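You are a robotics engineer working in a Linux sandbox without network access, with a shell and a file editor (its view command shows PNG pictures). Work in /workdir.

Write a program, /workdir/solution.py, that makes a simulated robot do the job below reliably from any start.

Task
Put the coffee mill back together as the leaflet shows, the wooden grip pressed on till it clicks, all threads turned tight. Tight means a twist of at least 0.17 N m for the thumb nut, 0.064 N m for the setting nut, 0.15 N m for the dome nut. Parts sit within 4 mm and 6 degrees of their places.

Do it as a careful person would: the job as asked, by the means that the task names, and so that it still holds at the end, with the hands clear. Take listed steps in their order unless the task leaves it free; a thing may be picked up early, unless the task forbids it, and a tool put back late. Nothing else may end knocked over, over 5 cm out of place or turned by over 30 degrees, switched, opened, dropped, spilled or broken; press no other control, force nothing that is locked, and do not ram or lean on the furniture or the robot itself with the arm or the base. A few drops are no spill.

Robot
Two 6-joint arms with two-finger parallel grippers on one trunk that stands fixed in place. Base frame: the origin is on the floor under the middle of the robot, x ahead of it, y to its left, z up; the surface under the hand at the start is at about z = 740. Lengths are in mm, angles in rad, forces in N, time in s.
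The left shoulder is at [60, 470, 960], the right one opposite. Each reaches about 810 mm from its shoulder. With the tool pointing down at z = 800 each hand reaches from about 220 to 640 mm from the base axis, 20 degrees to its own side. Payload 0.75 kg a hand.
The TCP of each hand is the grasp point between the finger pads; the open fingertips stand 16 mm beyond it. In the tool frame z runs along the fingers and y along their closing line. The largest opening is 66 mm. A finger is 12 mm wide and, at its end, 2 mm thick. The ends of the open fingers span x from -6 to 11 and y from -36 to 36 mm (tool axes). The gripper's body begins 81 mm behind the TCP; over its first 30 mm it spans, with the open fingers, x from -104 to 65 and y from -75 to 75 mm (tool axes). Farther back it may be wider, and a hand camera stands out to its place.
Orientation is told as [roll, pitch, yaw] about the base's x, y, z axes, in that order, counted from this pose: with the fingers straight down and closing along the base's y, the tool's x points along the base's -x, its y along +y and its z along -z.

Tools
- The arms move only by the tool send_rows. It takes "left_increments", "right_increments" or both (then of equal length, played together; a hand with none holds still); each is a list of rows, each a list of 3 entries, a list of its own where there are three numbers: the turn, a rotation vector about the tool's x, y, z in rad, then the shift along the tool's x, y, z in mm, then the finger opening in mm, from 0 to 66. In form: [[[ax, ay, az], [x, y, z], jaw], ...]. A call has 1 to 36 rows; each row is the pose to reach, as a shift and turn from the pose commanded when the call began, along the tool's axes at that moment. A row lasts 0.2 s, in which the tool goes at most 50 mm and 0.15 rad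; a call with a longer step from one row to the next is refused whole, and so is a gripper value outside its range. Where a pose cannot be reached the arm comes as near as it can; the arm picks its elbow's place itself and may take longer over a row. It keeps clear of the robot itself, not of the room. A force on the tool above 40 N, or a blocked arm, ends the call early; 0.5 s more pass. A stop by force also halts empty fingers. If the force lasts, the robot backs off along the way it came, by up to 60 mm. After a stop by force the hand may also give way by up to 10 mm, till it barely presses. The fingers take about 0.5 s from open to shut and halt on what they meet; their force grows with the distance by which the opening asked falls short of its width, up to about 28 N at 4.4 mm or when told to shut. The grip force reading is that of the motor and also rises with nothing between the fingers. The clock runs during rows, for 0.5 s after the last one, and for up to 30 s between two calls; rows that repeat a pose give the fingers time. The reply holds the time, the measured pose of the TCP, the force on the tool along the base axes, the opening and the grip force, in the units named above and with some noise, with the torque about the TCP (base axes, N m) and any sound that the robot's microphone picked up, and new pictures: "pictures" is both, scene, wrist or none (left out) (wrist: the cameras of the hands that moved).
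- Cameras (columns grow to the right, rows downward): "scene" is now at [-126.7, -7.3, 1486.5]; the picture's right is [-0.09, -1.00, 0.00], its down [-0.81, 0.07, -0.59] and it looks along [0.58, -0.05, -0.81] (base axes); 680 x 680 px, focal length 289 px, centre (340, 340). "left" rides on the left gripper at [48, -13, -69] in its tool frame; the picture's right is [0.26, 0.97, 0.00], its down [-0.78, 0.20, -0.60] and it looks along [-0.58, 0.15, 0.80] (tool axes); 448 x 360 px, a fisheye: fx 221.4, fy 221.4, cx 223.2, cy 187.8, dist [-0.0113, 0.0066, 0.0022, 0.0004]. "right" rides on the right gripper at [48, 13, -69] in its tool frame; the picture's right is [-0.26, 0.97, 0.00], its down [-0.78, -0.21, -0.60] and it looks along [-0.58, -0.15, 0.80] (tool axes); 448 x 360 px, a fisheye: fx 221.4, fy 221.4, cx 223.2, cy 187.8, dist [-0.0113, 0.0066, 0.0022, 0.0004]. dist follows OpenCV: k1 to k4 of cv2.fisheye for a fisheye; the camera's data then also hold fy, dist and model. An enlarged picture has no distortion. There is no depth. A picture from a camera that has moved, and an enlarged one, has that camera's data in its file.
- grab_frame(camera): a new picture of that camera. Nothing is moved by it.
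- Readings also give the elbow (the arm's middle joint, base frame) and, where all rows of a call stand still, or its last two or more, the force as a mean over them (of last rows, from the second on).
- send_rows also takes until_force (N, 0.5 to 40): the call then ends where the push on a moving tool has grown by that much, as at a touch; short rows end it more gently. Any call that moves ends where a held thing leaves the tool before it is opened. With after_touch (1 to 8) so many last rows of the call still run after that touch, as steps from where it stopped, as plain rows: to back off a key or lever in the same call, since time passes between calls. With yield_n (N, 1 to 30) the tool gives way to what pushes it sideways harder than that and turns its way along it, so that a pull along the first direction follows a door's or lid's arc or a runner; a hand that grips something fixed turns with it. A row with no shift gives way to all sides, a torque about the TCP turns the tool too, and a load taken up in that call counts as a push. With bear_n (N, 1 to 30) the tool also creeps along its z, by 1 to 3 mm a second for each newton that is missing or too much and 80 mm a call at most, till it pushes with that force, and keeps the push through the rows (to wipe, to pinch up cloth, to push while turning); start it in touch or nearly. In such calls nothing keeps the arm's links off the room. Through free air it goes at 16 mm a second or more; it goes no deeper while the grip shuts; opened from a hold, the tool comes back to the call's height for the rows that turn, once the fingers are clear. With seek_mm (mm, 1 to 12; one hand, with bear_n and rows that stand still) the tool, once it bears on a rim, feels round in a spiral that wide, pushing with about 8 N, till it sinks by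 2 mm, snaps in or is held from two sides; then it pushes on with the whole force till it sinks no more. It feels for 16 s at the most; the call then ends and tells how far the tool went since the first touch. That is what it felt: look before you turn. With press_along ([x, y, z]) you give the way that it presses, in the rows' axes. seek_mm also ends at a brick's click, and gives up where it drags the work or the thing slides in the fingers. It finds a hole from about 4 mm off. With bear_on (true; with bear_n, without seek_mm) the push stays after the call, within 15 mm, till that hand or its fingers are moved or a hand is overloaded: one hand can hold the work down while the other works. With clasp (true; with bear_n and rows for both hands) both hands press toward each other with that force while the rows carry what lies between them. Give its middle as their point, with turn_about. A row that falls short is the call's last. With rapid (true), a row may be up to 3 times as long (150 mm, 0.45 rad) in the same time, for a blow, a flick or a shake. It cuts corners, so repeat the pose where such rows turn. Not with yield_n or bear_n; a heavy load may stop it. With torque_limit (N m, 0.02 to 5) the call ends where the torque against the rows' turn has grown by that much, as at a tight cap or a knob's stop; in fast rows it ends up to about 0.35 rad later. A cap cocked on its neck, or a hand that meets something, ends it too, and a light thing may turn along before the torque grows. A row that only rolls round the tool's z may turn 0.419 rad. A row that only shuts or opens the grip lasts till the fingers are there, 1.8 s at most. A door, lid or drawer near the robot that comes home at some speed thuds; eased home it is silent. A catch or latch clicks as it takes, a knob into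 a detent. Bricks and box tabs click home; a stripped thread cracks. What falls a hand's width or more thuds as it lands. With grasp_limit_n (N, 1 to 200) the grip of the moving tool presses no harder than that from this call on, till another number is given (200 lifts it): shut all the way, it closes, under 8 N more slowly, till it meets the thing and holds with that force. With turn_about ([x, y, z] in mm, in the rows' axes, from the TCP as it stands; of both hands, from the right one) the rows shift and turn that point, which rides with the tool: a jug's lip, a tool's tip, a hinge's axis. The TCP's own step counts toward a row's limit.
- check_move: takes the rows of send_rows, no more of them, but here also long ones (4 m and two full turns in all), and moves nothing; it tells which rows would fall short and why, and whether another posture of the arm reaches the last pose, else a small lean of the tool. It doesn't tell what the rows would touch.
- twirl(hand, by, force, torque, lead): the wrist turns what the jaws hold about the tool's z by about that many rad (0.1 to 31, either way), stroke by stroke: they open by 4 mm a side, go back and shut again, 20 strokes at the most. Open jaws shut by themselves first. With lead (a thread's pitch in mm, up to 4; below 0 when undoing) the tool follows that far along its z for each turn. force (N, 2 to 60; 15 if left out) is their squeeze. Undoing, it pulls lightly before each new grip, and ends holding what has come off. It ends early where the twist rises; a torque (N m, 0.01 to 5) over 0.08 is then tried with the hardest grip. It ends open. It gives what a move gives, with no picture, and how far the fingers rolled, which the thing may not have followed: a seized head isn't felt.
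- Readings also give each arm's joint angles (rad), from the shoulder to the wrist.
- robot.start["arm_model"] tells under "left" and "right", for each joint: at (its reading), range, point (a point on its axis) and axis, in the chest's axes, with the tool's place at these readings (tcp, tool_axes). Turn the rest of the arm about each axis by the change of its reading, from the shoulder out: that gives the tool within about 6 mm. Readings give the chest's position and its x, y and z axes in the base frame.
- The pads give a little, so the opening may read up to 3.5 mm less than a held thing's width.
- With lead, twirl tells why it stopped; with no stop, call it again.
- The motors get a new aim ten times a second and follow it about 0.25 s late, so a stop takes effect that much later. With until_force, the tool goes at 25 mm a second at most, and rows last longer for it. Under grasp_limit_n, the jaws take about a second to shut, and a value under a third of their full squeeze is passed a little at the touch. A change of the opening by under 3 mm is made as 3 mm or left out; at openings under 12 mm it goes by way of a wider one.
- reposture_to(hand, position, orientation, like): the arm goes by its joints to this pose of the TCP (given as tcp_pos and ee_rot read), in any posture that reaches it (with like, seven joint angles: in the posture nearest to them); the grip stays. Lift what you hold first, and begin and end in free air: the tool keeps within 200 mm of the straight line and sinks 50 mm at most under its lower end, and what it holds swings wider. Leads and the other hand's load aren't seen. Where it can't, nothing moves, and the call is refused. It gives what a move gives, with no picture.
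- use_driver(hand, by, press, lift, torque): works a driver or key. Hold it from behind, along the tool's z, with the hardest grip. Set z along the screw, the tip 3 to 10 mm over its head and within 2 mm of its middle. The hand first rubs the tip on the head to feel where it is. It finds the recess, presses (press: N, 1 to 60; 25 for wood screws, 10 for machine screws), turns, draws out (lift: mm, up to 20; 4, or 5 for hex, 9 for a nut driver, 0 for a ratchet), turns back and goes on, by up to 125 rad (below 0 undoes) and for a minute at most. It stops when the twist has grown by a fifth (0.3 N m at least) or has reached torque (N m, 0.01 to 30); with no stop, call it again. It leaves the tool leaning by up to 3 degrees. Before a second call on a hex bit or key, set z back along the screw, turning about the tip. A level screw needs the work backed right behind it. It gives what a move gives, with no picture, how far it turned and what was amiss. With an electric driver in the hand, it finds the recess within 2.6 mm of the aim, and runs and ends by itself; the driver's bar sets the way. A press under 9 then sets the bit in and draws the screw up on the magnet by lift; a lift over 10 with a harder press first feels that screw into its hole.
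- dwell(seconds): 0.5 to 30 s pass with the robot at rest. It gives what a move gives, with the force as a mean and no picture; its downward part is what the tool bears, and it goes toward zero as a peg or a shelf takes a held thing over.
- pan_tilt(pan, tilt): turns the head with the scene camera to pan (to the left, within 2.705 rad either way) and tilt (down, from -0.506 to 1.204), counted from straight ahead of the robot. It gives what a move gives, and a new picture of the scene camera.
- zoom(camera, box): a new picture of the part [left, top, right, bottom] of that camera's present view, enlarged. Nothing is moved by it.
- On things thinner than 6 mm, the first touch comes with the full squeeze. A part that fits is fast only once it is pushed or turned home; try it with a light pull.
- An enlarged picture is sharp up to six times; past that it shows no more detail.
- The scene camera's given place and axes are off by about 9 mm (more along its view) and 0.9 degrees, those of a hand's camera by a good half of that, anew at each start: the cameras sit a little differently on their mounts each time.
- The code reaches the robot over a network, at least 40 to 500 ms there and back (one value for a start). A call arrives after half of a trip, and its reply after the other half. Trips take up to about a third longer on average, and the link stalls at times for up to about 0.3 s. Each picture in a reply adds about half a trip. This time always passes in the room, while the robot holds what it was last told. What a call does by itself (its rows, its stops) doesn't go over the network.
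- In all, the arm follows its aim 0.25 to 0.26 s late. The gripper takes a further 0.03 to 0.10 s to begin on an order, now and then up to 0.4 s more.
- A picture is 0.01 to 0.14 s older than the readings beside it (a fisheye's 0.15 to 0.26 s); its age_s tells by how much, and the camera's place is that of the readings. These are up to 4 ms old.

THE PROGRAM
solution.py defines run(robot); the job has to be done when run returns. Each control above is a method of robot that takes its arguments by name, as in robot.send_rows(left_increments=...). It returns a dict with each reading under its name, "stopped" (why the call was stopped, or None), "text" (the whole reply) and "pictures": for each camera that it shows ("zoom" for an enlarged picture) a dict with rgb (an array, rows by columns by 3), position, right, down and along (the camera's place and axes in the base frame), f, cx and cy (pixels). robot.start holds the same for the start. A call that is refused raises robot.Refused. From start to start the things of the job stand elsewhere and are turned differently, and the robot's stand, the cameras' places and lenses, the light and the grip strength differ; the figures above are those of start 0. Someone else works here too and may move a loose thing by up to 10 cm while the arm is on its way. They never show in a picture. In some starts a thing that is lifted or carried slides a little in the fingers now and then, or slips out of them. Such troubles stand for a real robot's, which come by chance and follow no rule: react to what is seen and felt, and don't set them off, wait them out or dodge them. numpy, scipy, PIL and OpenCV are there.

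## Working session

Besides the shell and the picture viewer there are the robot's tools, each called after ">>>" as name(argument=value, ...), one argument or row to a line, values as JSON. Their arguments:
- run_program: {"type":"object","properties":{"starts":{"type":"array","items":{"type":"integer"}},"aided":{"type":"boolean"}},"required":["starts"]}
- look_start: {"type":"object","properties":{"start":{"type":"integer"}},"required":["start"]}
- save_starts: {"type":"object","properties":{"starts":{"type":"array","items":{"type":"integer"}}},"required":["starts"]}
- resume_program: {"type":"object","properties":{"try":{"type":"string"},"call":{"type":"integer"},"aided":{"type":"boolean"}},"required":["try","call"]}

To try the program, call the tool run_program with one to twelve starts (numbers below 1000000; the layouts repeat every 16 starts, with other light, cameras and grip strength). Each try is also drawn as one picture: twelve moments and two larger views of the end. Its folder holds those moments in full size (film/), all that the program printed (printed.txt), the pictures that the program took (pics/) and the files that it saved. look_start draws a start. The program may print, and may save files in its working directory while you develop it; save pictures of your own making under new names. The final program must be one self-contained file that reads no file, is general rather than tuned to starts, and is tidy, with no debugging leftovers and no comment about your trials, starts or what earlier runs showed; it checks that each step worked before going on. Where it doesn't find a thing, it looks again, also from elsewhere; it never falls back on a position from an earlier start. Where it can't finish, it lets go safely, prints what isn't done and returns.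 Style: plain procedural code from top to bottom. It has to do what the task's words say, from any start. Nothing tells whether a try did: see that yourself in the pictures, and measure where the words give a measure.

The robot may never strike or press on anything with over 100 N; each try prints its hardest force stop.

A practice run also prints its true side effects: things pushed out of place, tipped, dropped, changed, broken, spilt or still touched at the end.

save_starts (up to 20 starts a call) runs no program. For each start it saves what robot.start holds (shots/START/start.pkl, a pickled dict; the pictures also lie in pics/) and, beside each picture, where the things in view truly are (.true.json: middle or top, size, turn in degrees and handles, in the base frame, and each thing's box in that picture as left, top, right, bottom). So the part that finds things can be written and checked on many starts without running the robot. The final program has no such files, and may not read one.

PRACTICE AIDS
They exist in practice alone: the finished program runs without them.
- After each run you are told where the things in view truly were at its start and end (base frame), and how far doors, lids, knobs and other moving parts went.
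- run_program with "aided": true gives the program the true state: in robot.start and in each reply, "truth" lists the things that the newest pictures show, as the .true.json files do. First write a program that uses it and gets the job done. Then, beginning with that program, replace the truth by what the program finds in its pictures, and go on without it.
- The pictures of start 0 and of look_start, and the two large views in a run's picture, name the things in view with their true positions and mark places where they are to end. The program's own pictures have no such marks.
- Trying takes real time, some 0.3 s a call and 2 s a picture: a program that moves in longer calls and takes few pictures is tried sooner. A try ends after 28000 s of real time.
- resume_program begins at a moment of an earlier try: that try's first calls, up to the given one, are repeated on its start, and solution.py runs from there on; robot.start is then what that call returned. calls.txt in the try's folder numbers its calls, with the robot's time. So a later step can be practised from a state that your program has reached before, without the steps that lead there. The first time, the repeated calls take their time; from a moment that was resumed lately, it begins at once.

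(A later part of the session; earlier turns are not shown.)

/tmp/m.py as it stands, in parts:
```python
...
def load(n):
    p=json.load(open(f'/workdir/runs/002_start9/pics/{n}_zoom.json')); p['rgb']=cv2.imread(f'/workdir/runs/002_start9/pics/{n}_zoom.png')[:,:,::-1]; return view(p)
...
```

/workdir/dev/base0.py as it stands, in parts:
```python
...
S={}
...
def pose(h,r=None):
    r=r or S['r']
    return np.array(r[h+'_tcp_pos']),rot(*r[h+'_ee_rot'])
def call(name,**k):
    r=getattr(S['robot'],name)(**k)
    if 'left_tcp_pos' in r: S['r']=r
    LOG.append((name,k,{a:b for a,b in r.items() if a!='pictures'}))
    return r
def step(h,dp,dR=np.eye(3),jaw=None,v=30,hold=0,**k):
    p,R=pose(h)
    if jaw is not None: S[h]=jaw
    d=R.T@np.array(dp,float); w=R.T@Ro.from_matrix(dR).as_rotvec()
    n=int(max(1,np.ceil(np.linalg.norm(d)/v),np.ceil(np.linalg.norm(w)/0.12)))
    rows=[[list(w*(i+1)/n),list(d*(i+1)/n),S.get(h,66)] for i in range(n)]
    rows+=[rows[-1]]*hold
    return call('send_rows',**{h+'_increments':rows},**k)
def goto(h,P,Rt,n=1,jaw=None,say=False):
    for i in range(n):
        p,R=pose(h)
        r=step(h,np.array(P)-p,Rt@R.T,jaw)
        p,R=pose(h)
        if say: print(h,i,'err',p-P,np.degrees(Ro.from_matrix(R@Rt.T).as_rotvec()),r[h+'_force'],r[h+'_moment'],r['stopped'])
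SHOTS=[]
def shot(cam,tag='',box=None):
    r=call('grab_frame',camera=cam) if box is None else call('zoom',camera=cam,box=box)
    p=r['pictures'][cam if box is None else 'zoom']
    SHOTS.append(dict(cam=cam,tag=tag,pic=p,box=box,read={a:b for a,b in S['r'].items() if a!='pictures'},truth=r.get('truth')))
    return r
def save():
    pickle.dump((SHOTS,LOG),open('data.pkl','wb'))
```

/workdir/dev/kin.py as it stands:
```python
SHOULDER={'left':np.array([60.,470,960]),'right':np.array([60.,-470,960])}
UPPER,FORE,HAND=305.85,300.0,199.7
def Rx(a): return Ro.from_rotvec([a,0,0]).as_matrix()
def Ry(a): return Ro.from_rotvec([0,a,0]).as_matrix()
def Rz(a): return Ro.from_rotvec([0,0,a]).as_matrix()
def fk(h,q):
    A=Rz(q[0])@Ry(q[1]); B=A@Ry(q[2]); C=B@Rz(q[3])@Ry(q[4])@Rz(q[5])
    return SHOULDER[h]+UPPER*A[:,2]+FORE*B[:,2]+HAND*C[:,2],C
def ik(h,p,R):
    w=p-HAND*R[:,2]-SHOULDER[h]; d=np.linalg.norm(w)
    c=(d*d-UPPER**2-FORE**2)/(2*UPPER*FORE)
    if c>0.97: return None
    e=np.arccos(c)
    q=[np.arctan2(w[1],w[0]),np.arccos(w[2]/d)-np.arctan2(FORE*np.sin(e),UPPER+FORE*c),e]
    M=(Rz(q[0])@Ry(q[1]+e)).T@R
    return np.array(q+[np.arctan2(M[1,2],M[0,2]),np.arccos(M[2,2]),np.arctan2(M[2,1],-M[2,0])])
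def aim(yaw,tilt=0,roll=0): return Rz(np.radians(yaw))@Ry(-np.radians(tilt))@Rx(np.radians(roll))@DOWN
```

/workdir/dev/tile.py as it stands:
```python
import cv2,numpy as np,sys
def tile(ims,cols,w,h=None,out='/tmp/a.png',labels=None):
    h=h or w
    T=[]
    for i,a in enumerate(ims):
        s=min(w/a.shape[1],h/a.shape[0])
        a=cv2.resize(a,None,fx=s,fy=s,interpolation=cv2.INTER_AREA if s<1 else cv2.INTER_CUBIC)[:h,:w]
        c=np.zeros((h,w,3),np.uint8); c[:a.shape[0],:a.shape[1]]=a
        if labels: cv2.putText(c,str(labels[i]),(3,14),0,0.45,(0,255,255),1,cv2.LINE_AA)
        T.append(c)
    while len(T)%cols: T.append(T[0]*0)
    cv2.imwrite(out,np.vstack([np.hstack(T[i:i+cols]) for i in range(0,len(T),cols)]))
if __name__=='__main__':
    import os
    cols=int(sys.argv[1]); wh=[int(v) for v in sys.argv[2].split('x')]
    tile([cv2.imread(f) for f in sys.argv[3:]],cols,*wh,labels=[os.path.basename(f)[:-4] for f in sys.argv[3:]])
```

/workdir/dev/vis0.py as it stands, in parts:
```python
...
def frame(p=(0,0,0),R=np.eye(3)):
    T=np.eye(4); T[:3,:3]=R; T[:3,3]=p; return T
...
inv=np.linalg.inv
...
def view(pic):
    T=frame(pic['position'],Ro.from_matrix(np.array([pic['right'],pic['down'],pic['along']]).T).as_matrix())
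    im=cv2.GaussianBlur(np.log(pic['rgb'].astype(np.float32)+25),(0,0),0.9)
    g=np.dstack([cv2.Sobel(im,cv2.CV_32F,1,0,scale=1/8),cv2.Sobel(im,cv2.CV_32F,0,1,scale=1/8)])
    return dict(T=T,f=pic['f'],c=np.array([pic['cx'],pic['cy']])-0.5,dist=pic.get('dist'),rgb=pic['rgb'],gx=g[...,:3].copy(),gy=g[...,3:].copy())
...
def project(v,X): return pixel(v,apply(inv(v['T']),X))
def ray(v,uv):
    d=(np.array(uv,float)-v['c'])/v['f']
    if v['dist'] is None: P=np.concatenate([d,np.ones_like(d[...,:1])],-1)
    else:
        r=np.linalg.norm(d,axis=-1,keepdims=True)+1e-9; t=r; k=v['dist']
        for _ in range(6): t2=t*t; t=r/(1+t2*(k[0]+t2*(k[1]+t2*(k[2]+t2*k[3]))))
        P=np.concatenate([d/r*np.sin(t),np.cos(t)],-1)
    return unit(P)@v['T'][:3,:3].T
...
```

View /tmp/a.png

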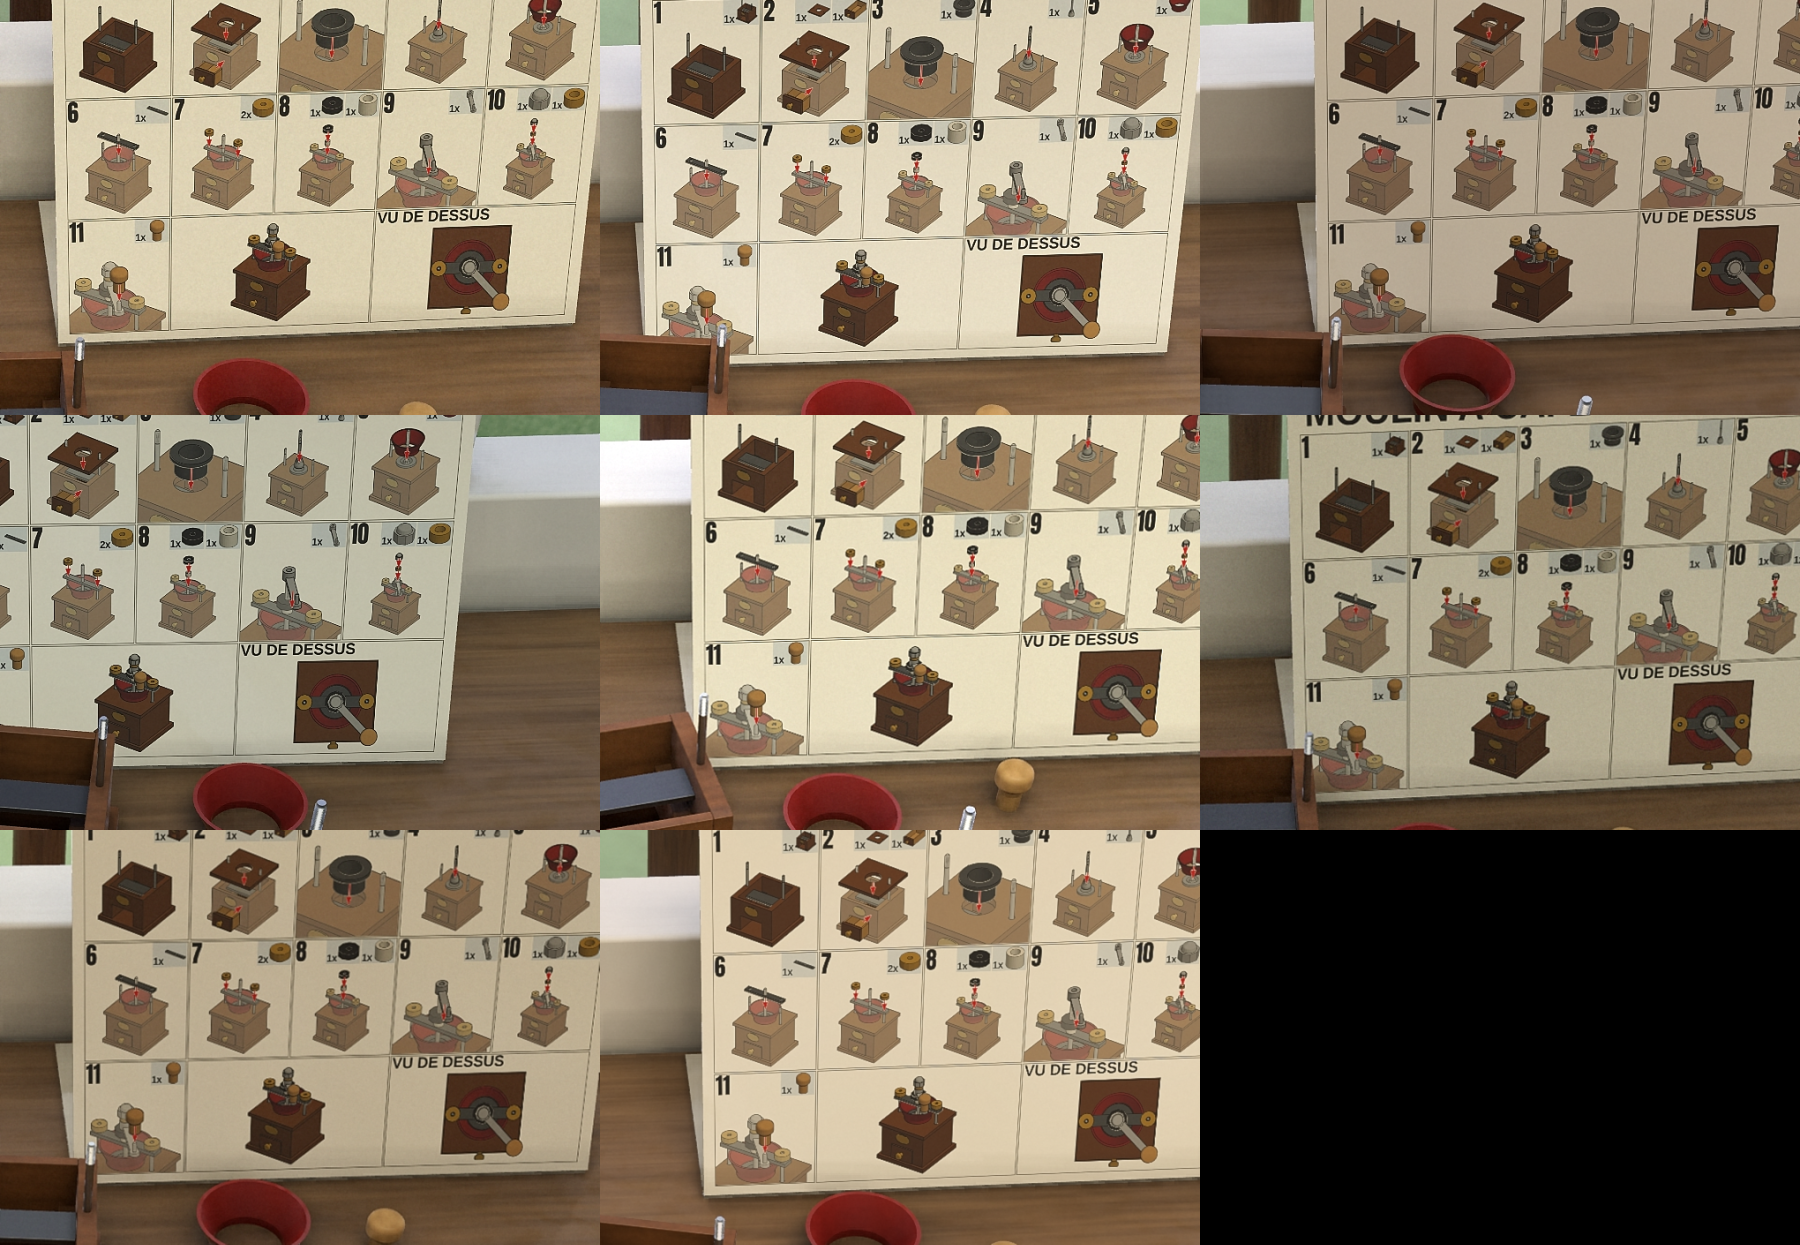

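View /tmp/b.png

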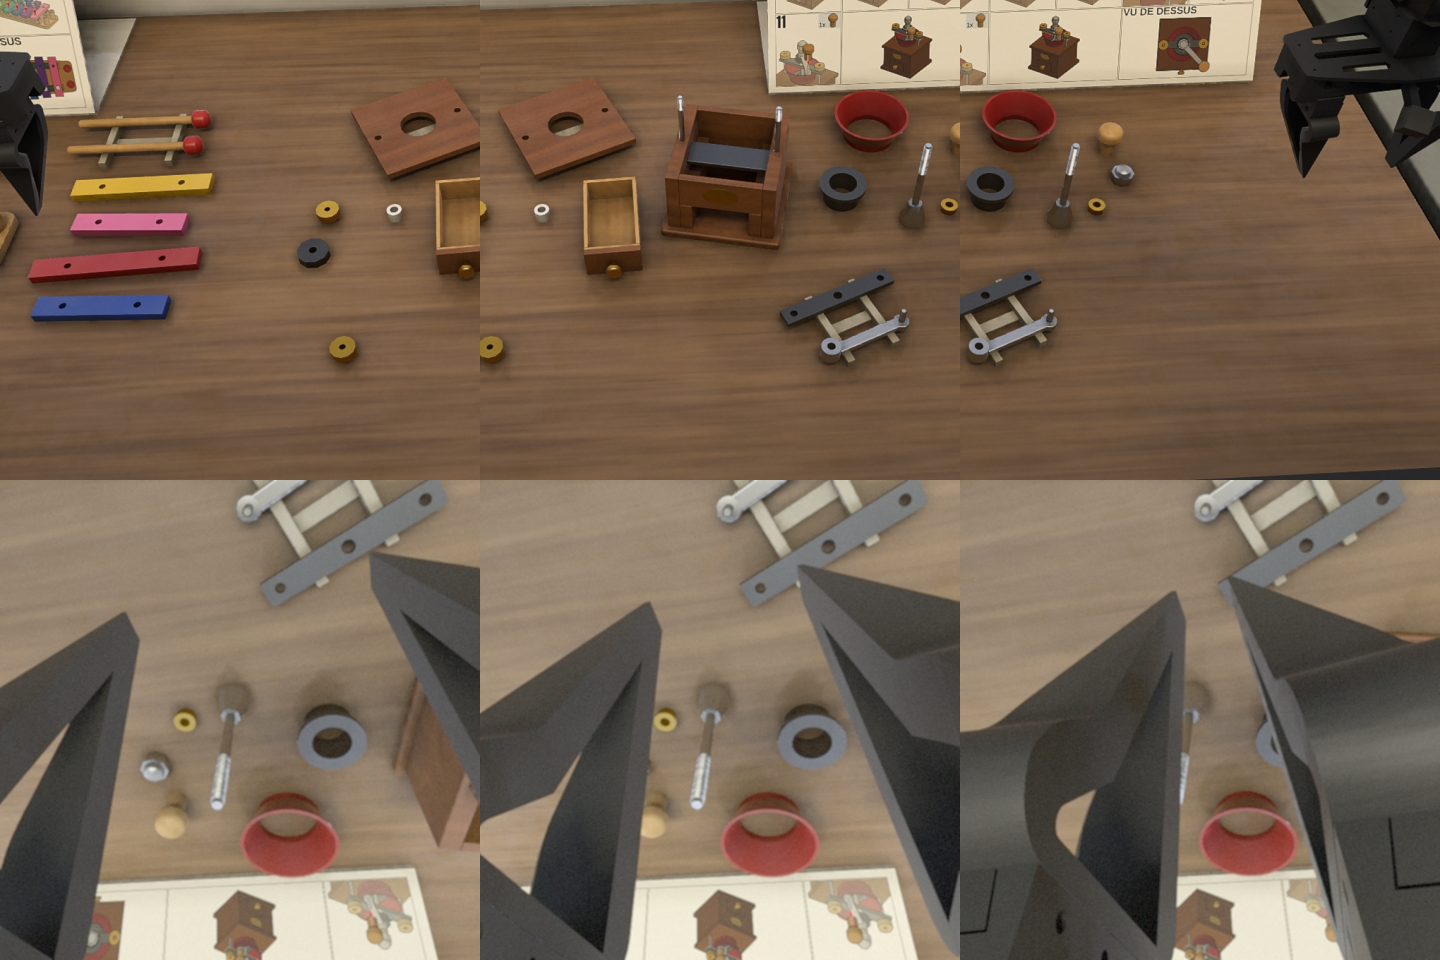

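```bash
cd /workdir; cat dev/base0.py dev/kin.py dev/vis0.py > solution.py; cat >> solution.py <<'E'
def run(robot):
    S['robot']=robot; S['r']=robot.start
    truth=robot.start['truth']
    goto('left',[340,390,1020],aim(0)); goto('right',[340,-390,1020],aim(0))
    r=call('pan_tilt',pan=-0.06,tilt=0.87); f=r['pictures']['scene']['f']; sv=view(r['pictures']['scene'])
    truth=r['truth']
    SHOTS.append(dict(cam='scene',tag='full',pic=r['pictures']['scene'],truth=truth))
    for cx in [-0.32,-.1,.1,0.3]:
      for cy in [-.1,.06]: shot('scene','tile',[340+f*(cx-.16),340+f*(cy-.16),340+f*(cx+.16),340+f*(cy+.16)])
    P={'right':[([450,-250,900],0,0),([560,-260,900],30,0),([380,-130,850],0,0),([540,-90,930],0,20),([640,-80,930],40,35),([600,-300,890],80,10),([400,-300,830],10,30),([330,-150,830],-20,30),([520,-50,860],0,60)],
       'left':[([420,130,850],0,0),([520,190,850],-30,0),([600,130,870],0,25),([380,60,850],10,30),([470,130,860],-80,25),([620,40,930],-45,35),([400,220,830],-10,35)]}
    for h,sg in [('right',-1),('left',1)]:
        for p,y,t in P[h]:
            R=aim(y,t)
            if ik(h,np.array(p),R) is None: print('skip',p); continue
            goto(h,[p[0],p[1],960],R); goto(h,p,R); call('dwell',seconds=0.5)
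            v=view(shot(h,'cal')['pictures'][h])
            for th in truth:
                d=np.linalg.norm(th['centre']-v['T'][:3,3]); u=project(v,th['centre'])
                if d<300 and 90<u[0]<360 and 40<u[1]<260:
                    s=max(42,221*np.linalg.norm(th['size'])/2.4/d+18)
                    shot(h,'part',[max(0,u[0]-s),max(0,u[1]-s),min(448,u[0]+s),min(360,u[1]+s)])
            goto(h,[p[0],p[1],960],R)
        goto(h,[340,390*sg,1020],aim(0))
    h='left'
    goto(h,[230,60,1130],aim(-150),2,jaw=40)
    for i in range(9):
        u=project(sv,pose(h)[0]+[0,0,40]); call('dwell',seconds=.5)
        shot('scene','finger',[u[0]-56,u[1]-56,u[0]+56,u[1]+56])
        shot('scene','hand',[u[0]-130,u[1]-190,u[0]+130,u[1]+70])
        step(h,[0,0,0],Rz(np.radians(30)))
    goto(h,[330,90,1000],aim(-90,55),2,jaw=66)
    goto('right',[330,-40,1000],aim(-90),2,jaw=40)
    for i in range(7):
        call('dwell',seconds=.5); shot('left','side',[150,110,300,260]); shot('left','sidew')
        step('right',[0,0,0],Rz(np.radians(45)))
    save()
E
```

```text
(no output)
```

>>> run_program(
  starts=[9],
  aided=true,
)

```text
start 9: the program ran to its end; ended at 178 s after 202 calls; force stops 0; side effects: none; picture: runs/008_start9/film.png
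truly, at the start (base frame, mm): mill case middle [648.0, -47.0, 812.0], turned -96.0 degrees; grounds tray middle [482.0, 36.0, 757.0], turned -108.0 degrees; top board middle [643.0, 123.0, 754.0], turned -80.0 degrees; burr ring middle [573.0, -170.0, 752.0], turned -111.0 degrees; burr spindle middle [566.0, -247.0, 797.0], turned -126.0 degrees; red hopper middle [679.0, -197.0, 756.0], turned -91.0 degrees; iron bridge middle [411.0, -118.0, 753.0], turned -78.0 degrees; white spacer middle [441.0, 122.0, 746.0], turned -88.0 degrees; mill crank middle [358.0, -128.0, 761.0], turned -78.0 degrees; brass collar middle [517.0, -272.0, 744.0], turned -97.0 degrees; thumb nut middle [371.0, 39.0, 746.0], turned -59.0 degrees; thumb nut middle [438.0, 173.0, 746.0], turned -93.0 degrees; setting nut middle [540.0, 234.0, 745.0], turned -55.0 degrees; dome nut middle [446.0, -229.0, 749.0], turned -98.0 degrees; wooden grip middle [543.0, -333.0, 759.0], turned -68.0 degrees; red wound bobbin middle [390.0, -810.0, 746.0], turned -90.0 degrees
truly, at the end (base frame, mm): mill case middle [648.0, -47.0, 812.0], turned -96.0 degrees; grounds tray middle [482.0, 36.0, 757.0], turned -108.0 degrees; top board middle [643.0, 123.0, 754.0], turned -80.0 degrees; burr ring middle [573.0, -170.0, 752.0], turned -111.0 degrees; burr spindle middle [566.0, -247.0, 797.0], turned -126.0 degrees; red hopper middle [679.0, -197.0, 756.0], turned -91.0 degrees; iron bridge middle [411.0, -118.0, 753.0], turned -78.0 degrees; white spacer middle [441.0, 122.0, 746.0], turned -88.0 degrees; mill crank middle [358.0, -128.0, 761.0], turned -78.0 degrees; brass collar middle [517.0, -272.0, 744.0], turned -97.0 degrees; thumb nut middle [371.0, 39.0, 746.0], turned -59.0 degrees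; thumb nut middle [438.0, 173.0, 746.0], turned -93.0 degrees; setting nut middle [540.0, 234.0, 745.0], turned -55.0 degrees; dome nut middle [446.0, -229.0, 749.0], turned -98.0 degrees; wooden grip middle [543.0, -333.0, 759.0], turned -68.0 degrees; bridge rest middle [385.0, -123.0, 745.0], turned -78.0 degrees
skip [620, 40, 930]
```

```bash
cd /workdir/dev; python3 -c "
import pickle
from tile import *
S,L=pickle.load(open(f'../runs/008_start9/data.pkl','rb'))
g=lambda x:(255*(x['pic']['rgb'][:,:,::-1]/255.)**0.6).astype('uint8')
print(len([x for x in S if x['tag']=='part']))
tile([g(x) for x in S if x['tag']=='side'][:6]+[g(x) for x in S if x['tag']=='sidew'][2:3]+[g(x) for x in S if x['tag']=='finger'][::2],4,400)
"
```

```text
44
```

View /tmp/a.png

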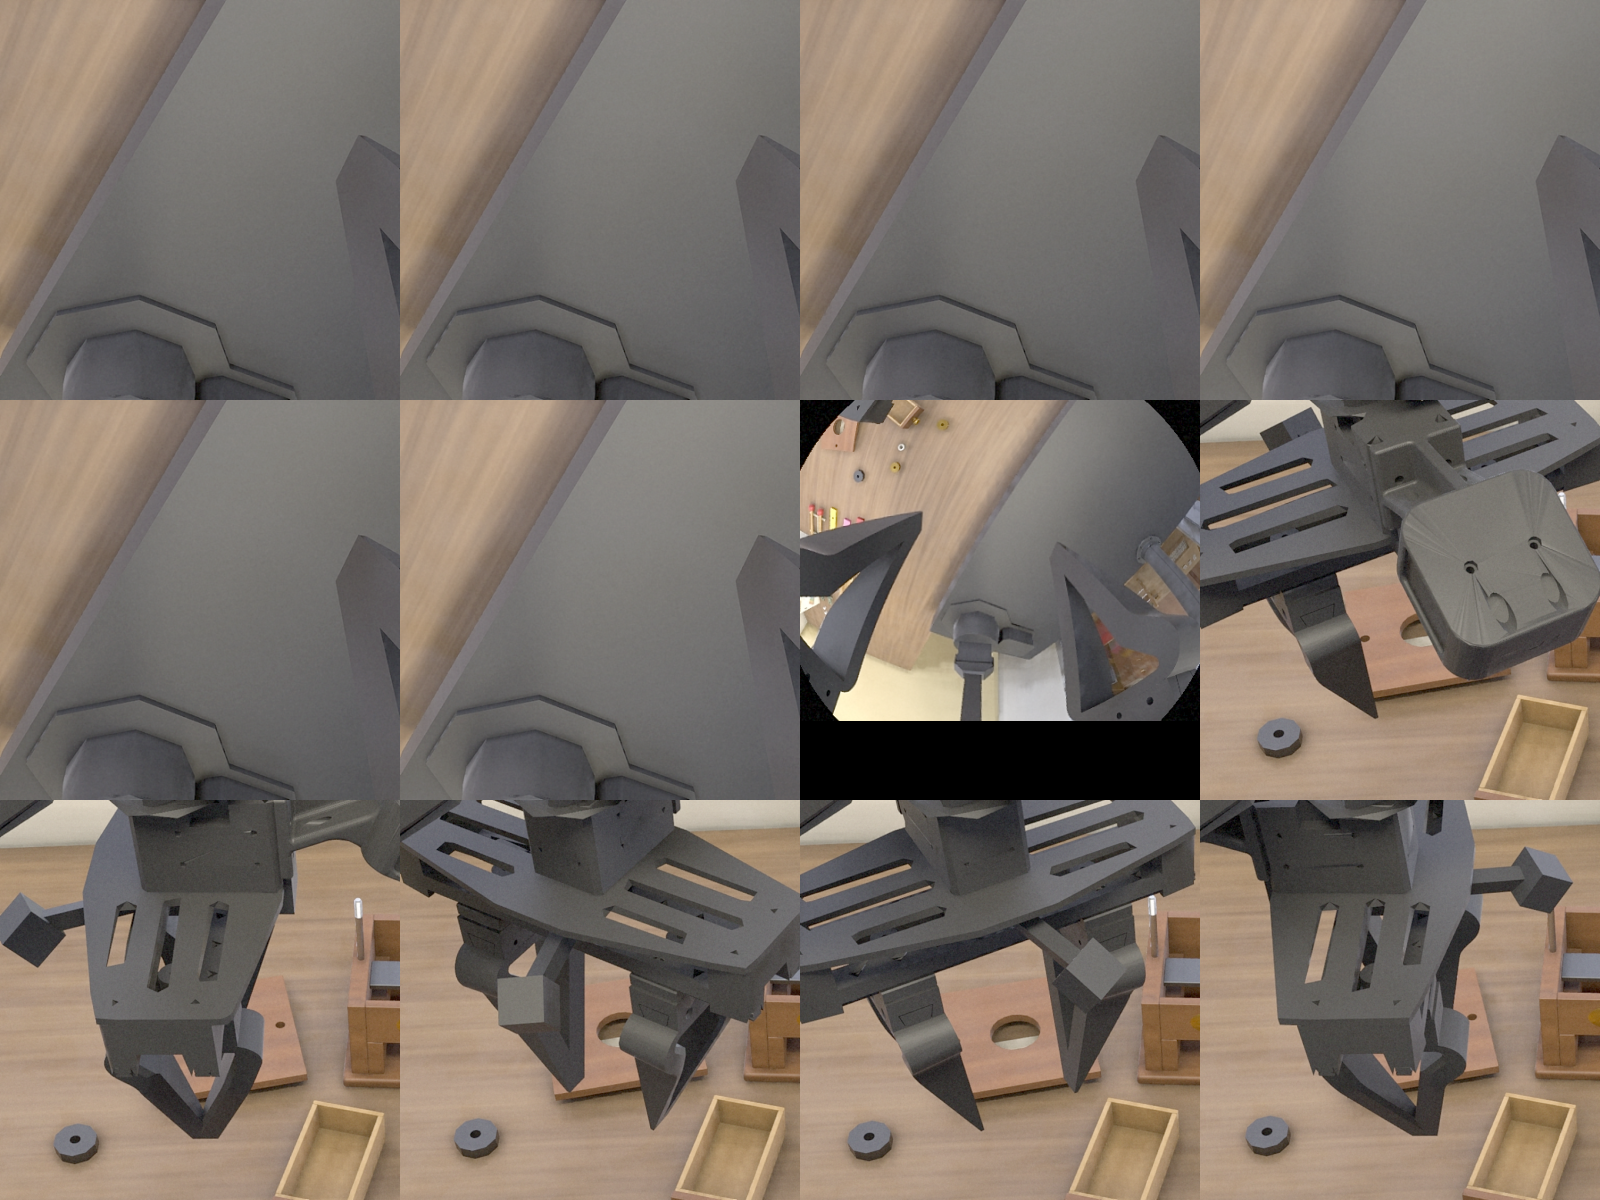

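```bash
cd /workdir/dev; python3 -c "
import pickle
from tile import *
S,L=pickle.load(open(f'../runs/008_start9/data.pkl','rb'))
g=lambda x:(255*(x['pic']['rgb'][:,:,::-1]/255.)**0.8).astype('uint8')
P=[g(x) for x in S if x['tag']=='part']
tile(P,8,200,labels=range(44))
for n,k,r in L[-34:-26]:
    if n=='send_rows': print([ (a,b) for a,b in r.items() if a in('stopped','left_tcp_pos','left_ee_rot','right_tcp_pos','right_ee_rot','left_joint angles')], [l for l in r['text'].split('\n') if not l.startswith(('left_','right_','chest','head','t:'))])
"
```

```text
[('stopped', None), ('left_tcp_pos', [229.4, 55.4, 1126.4]), ('left_ee_rot', [0.005, 0.0, 1.873]), ('left_joint angles', [1.182, 0.391, 0.0, 0.799, 0.005, 1.951, 3.054]), ('right_tcp_pos', [335.6, -393.6, 1027.2]), ('right_ee_rot', [0.035, -0.017, -0.009])] ['left hand out of reach, approached as far as the arm can: row 4 (row 4: joint 6 at its end (1 is at the shoulder); short by 1.0 mm and 0.087 rad)', "left joints allow a turn about the tool's z of: [6.109, 0.0]"]
[('stopped', None), ('left_tcp_pos', [230.2, 57.2, 1127.1]), ('left_ee_rot', [0.007, -0.007, 1.877]), ('left_joint angles', [1.176, 0.391, 0.0, 0.796, 0.007, 1.96, 3.056]), ('right_tcp_pos', [335.6, -393.6, 1027.2]), ('right_ee_rot', [0.035, -0.017, -0.009])] ['left hand out of reach, approached as far as the arm can: row 1 (row 1: joint 6 at its end (1 is at the shoulder); short by 6.0 mm and 0.122 rad)', "left joints allow a turn about the tool's z of: [6.109, 0.0]"]
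[('stopped', None), ('left_tcp_pos', [231.3, 56.9, 1127.1]), ('left_ee_rot', [0.012, -0.002, 1.88]), ('left_joint angles', [1.173, 0.391, 0.0, 0.796, 0.012, 1.957, 3.056]), ('right_tcp_pos', [335.6, -393.6, 1027.2]), ('right_ee_rot', [0.035, -0.017, -0.009])] ['left hand out of reach, approached as far as the arm can: row 1 (row 1: joint 6 at its end (1 is at the shoulder); short by 7.0 mm and 0.122 rad)', "left joints allow a turn about the tool's z of: [6.109, 0.0]"]
[('stopped', None), ('left_tcp_pos', [231.5, 57.1, 1127.3]), ('left_ee_rot', [0.012, 0.0, 1.88]), ('left_joint angles', [1.171, 0.391, 0.0, 0.798, 0.014, 1.955, 3.056]), ('right_tcp_pos', [332.9, -42.6, 996.9]), ('right_ee_rot', [0.002, -0.019, -1.562])] ["right joints allow a turn about the tool's z of: [0.349, -5.585]"]
[('stopped', None), ('left_tcp_pos', [231.6, 57.2, 1127.3]), ('left_ee_rot', [0.012, 0.0, 1.88]), ('left_joint angles', [1.171, 0.391, 0.0, 0.798, 0.014, 1.955, 3.056]), ('right_tcp_pos', [332.4, -39.1, 997.2]), ('right_ee_rot', [-0.002, -0.005, -1.578])] ["right joints allow a turn about the tool's z of: [0.349, -5.585]"]
```

View /tmp/a.png

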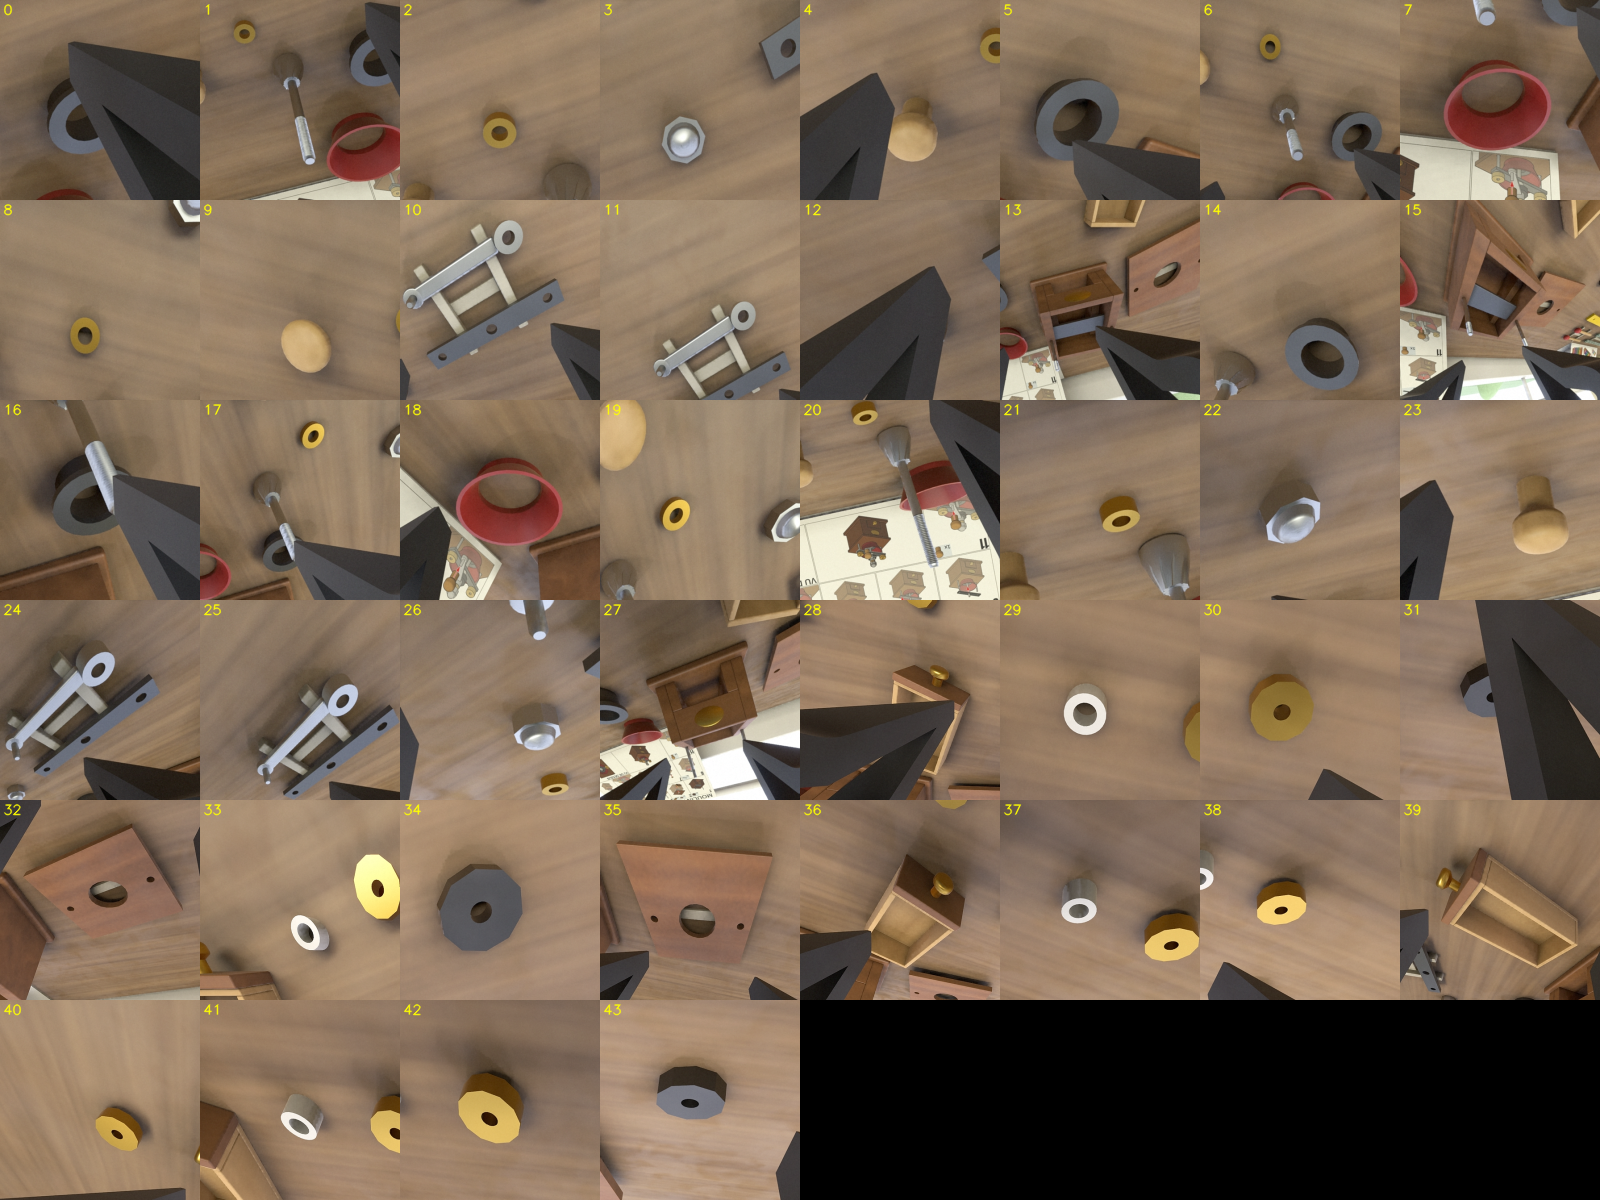

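```bash
cd /workdir/dev; cat > /tmp/m.py <<'E'
import sys,pickle; sys.path.insert(0,'/workdir/dev')
from vis0 import *
from base0 import *
S_,L=pickle.load(open(f'../runs/007_start13/data.pkl','rb'))
Z=[x for x in S_ if x['tag']=='jawz']
for x in Z[::3]:
    v=view(x['pic']); print(inv(frame(*pose(x['cam'],x['read'])))@v['T'])
def tv(x):
    v=view(x['pic']); v['T']=inv(frame(*pose(x['cam'],x['read'])))@v['T']; return v
def ony(v,uv,y):
    d=ray(v,np.array(uv)*448/480); p=v['T'][:3,3]; return p+d*(y-p[1])/d[1]
V=[tv(x) for x in Z[:3]]
def tri(uvs,sg):
    A=0;b=0
    for v,uv,w in zip(V,uvs,[33,20,7]):
        if uv is None: continue
        d=ray(v,np.array(uv)*448/480); p=v['T'][:3,3]-[0,sg*w,0]; M=np.eye(3)-np.outer(d,d); A=A+M; b=b+M@p
    return np.linalg.solve(A,b)
a=tri([(126,133),(170,121),(215,110)],-1); print(a,tri([(139,160),(181,151),(226,141)],-1),tri([(107,185),(159,175),(212,166)],-1),tri([(55,480),(124,470),(197,465)],-1))
print(tri([(370,73),(317,84),(268,95)],1))
for uv in [(126,133),(139,160),(107,185),(55,480),(0,355),(0,205),(85,470)]: print(uv,ony(V[0],uv,-33+a[1]))
for uv in [(124,470),(52,412),(0,350),(90,215),(75,305),(150,450)]: print(uv,ony(V[1],uv,-20+a[1]))
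for uv in [(165,207),(100,245),(65,310),(80,385),(97,345),(105,312),(150,302),(197,465)]: print(uv,ony(V[2],uv,-7+a[1]))
print(tri([None,(417,177),(320,200)],1))
E
python3 /tmp/m.py
```

```text
[[ -0.26  -0.78  -0.58  47.48]
 [  0.97  -0.21  -0.15  12.46]
 [  0.    -0.6    0.8  -68.66]
 [  0.     0.     0.     1.  ]]
[[  0.26  -0.78  -0.58  46.78]
 [  0.97   0.21   0.15 -13.29]
 [  0.    -0.6    0.8  -70.18]
 [  0.     0.     0.     1.  ]]
[-1.81  0.71 27.84] [-10.85   1.15  26.17] [-3.84  0.16  6.18] [-27.52  -7.08 -44.65]
[-0.19  1.47 25.97]
(126, 133) [ -2.19 -32.29  27.92]
(139, 160) [-11.63 -32.29  27.64]
(107, 185) [ -2.96 -32.29   5.63]
(55, 480) [-16.53 -32.29 -48.26]
(0, 355) [  4.09 -32.29 -39.76]
(0, 205) [ 17.19 -32.29 -23.21]
(85, 470) [-23.94 -32.29 -44.89]
(124, 470) [-12.41 -19.29 -49.48]
(52, 412) [  6.55 -19.29 -49.62]
(0, 350) [ 17.22 -19.29 -48.29]
(90, 215) [ 13.   -19.29 -25.07]
(75, 305) [  9.12 -19.29 -37.9 ]
(150, 450) [-19.72 -19.29 -44.78]
(165, 207) [ 14.39  -6.29 -28.03]
(100, 245) [ 24.55  -6.29 -43.97]
(65, 310) [ 25.79  -6.29 -51.41]
(80, 385) [ 21.34  -6.29 -54.73]
(97, 345) [ 20.69  -6.29 -51.3 ]
(105, 312) [ 20.91  -6.29 -48.43]
(150, 302) [ 13.38  -6.29 -42.33]
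(197, 465) [ -5.48  -6.29 -51.72]
[  8.95   7.36 -26.3 ]
```

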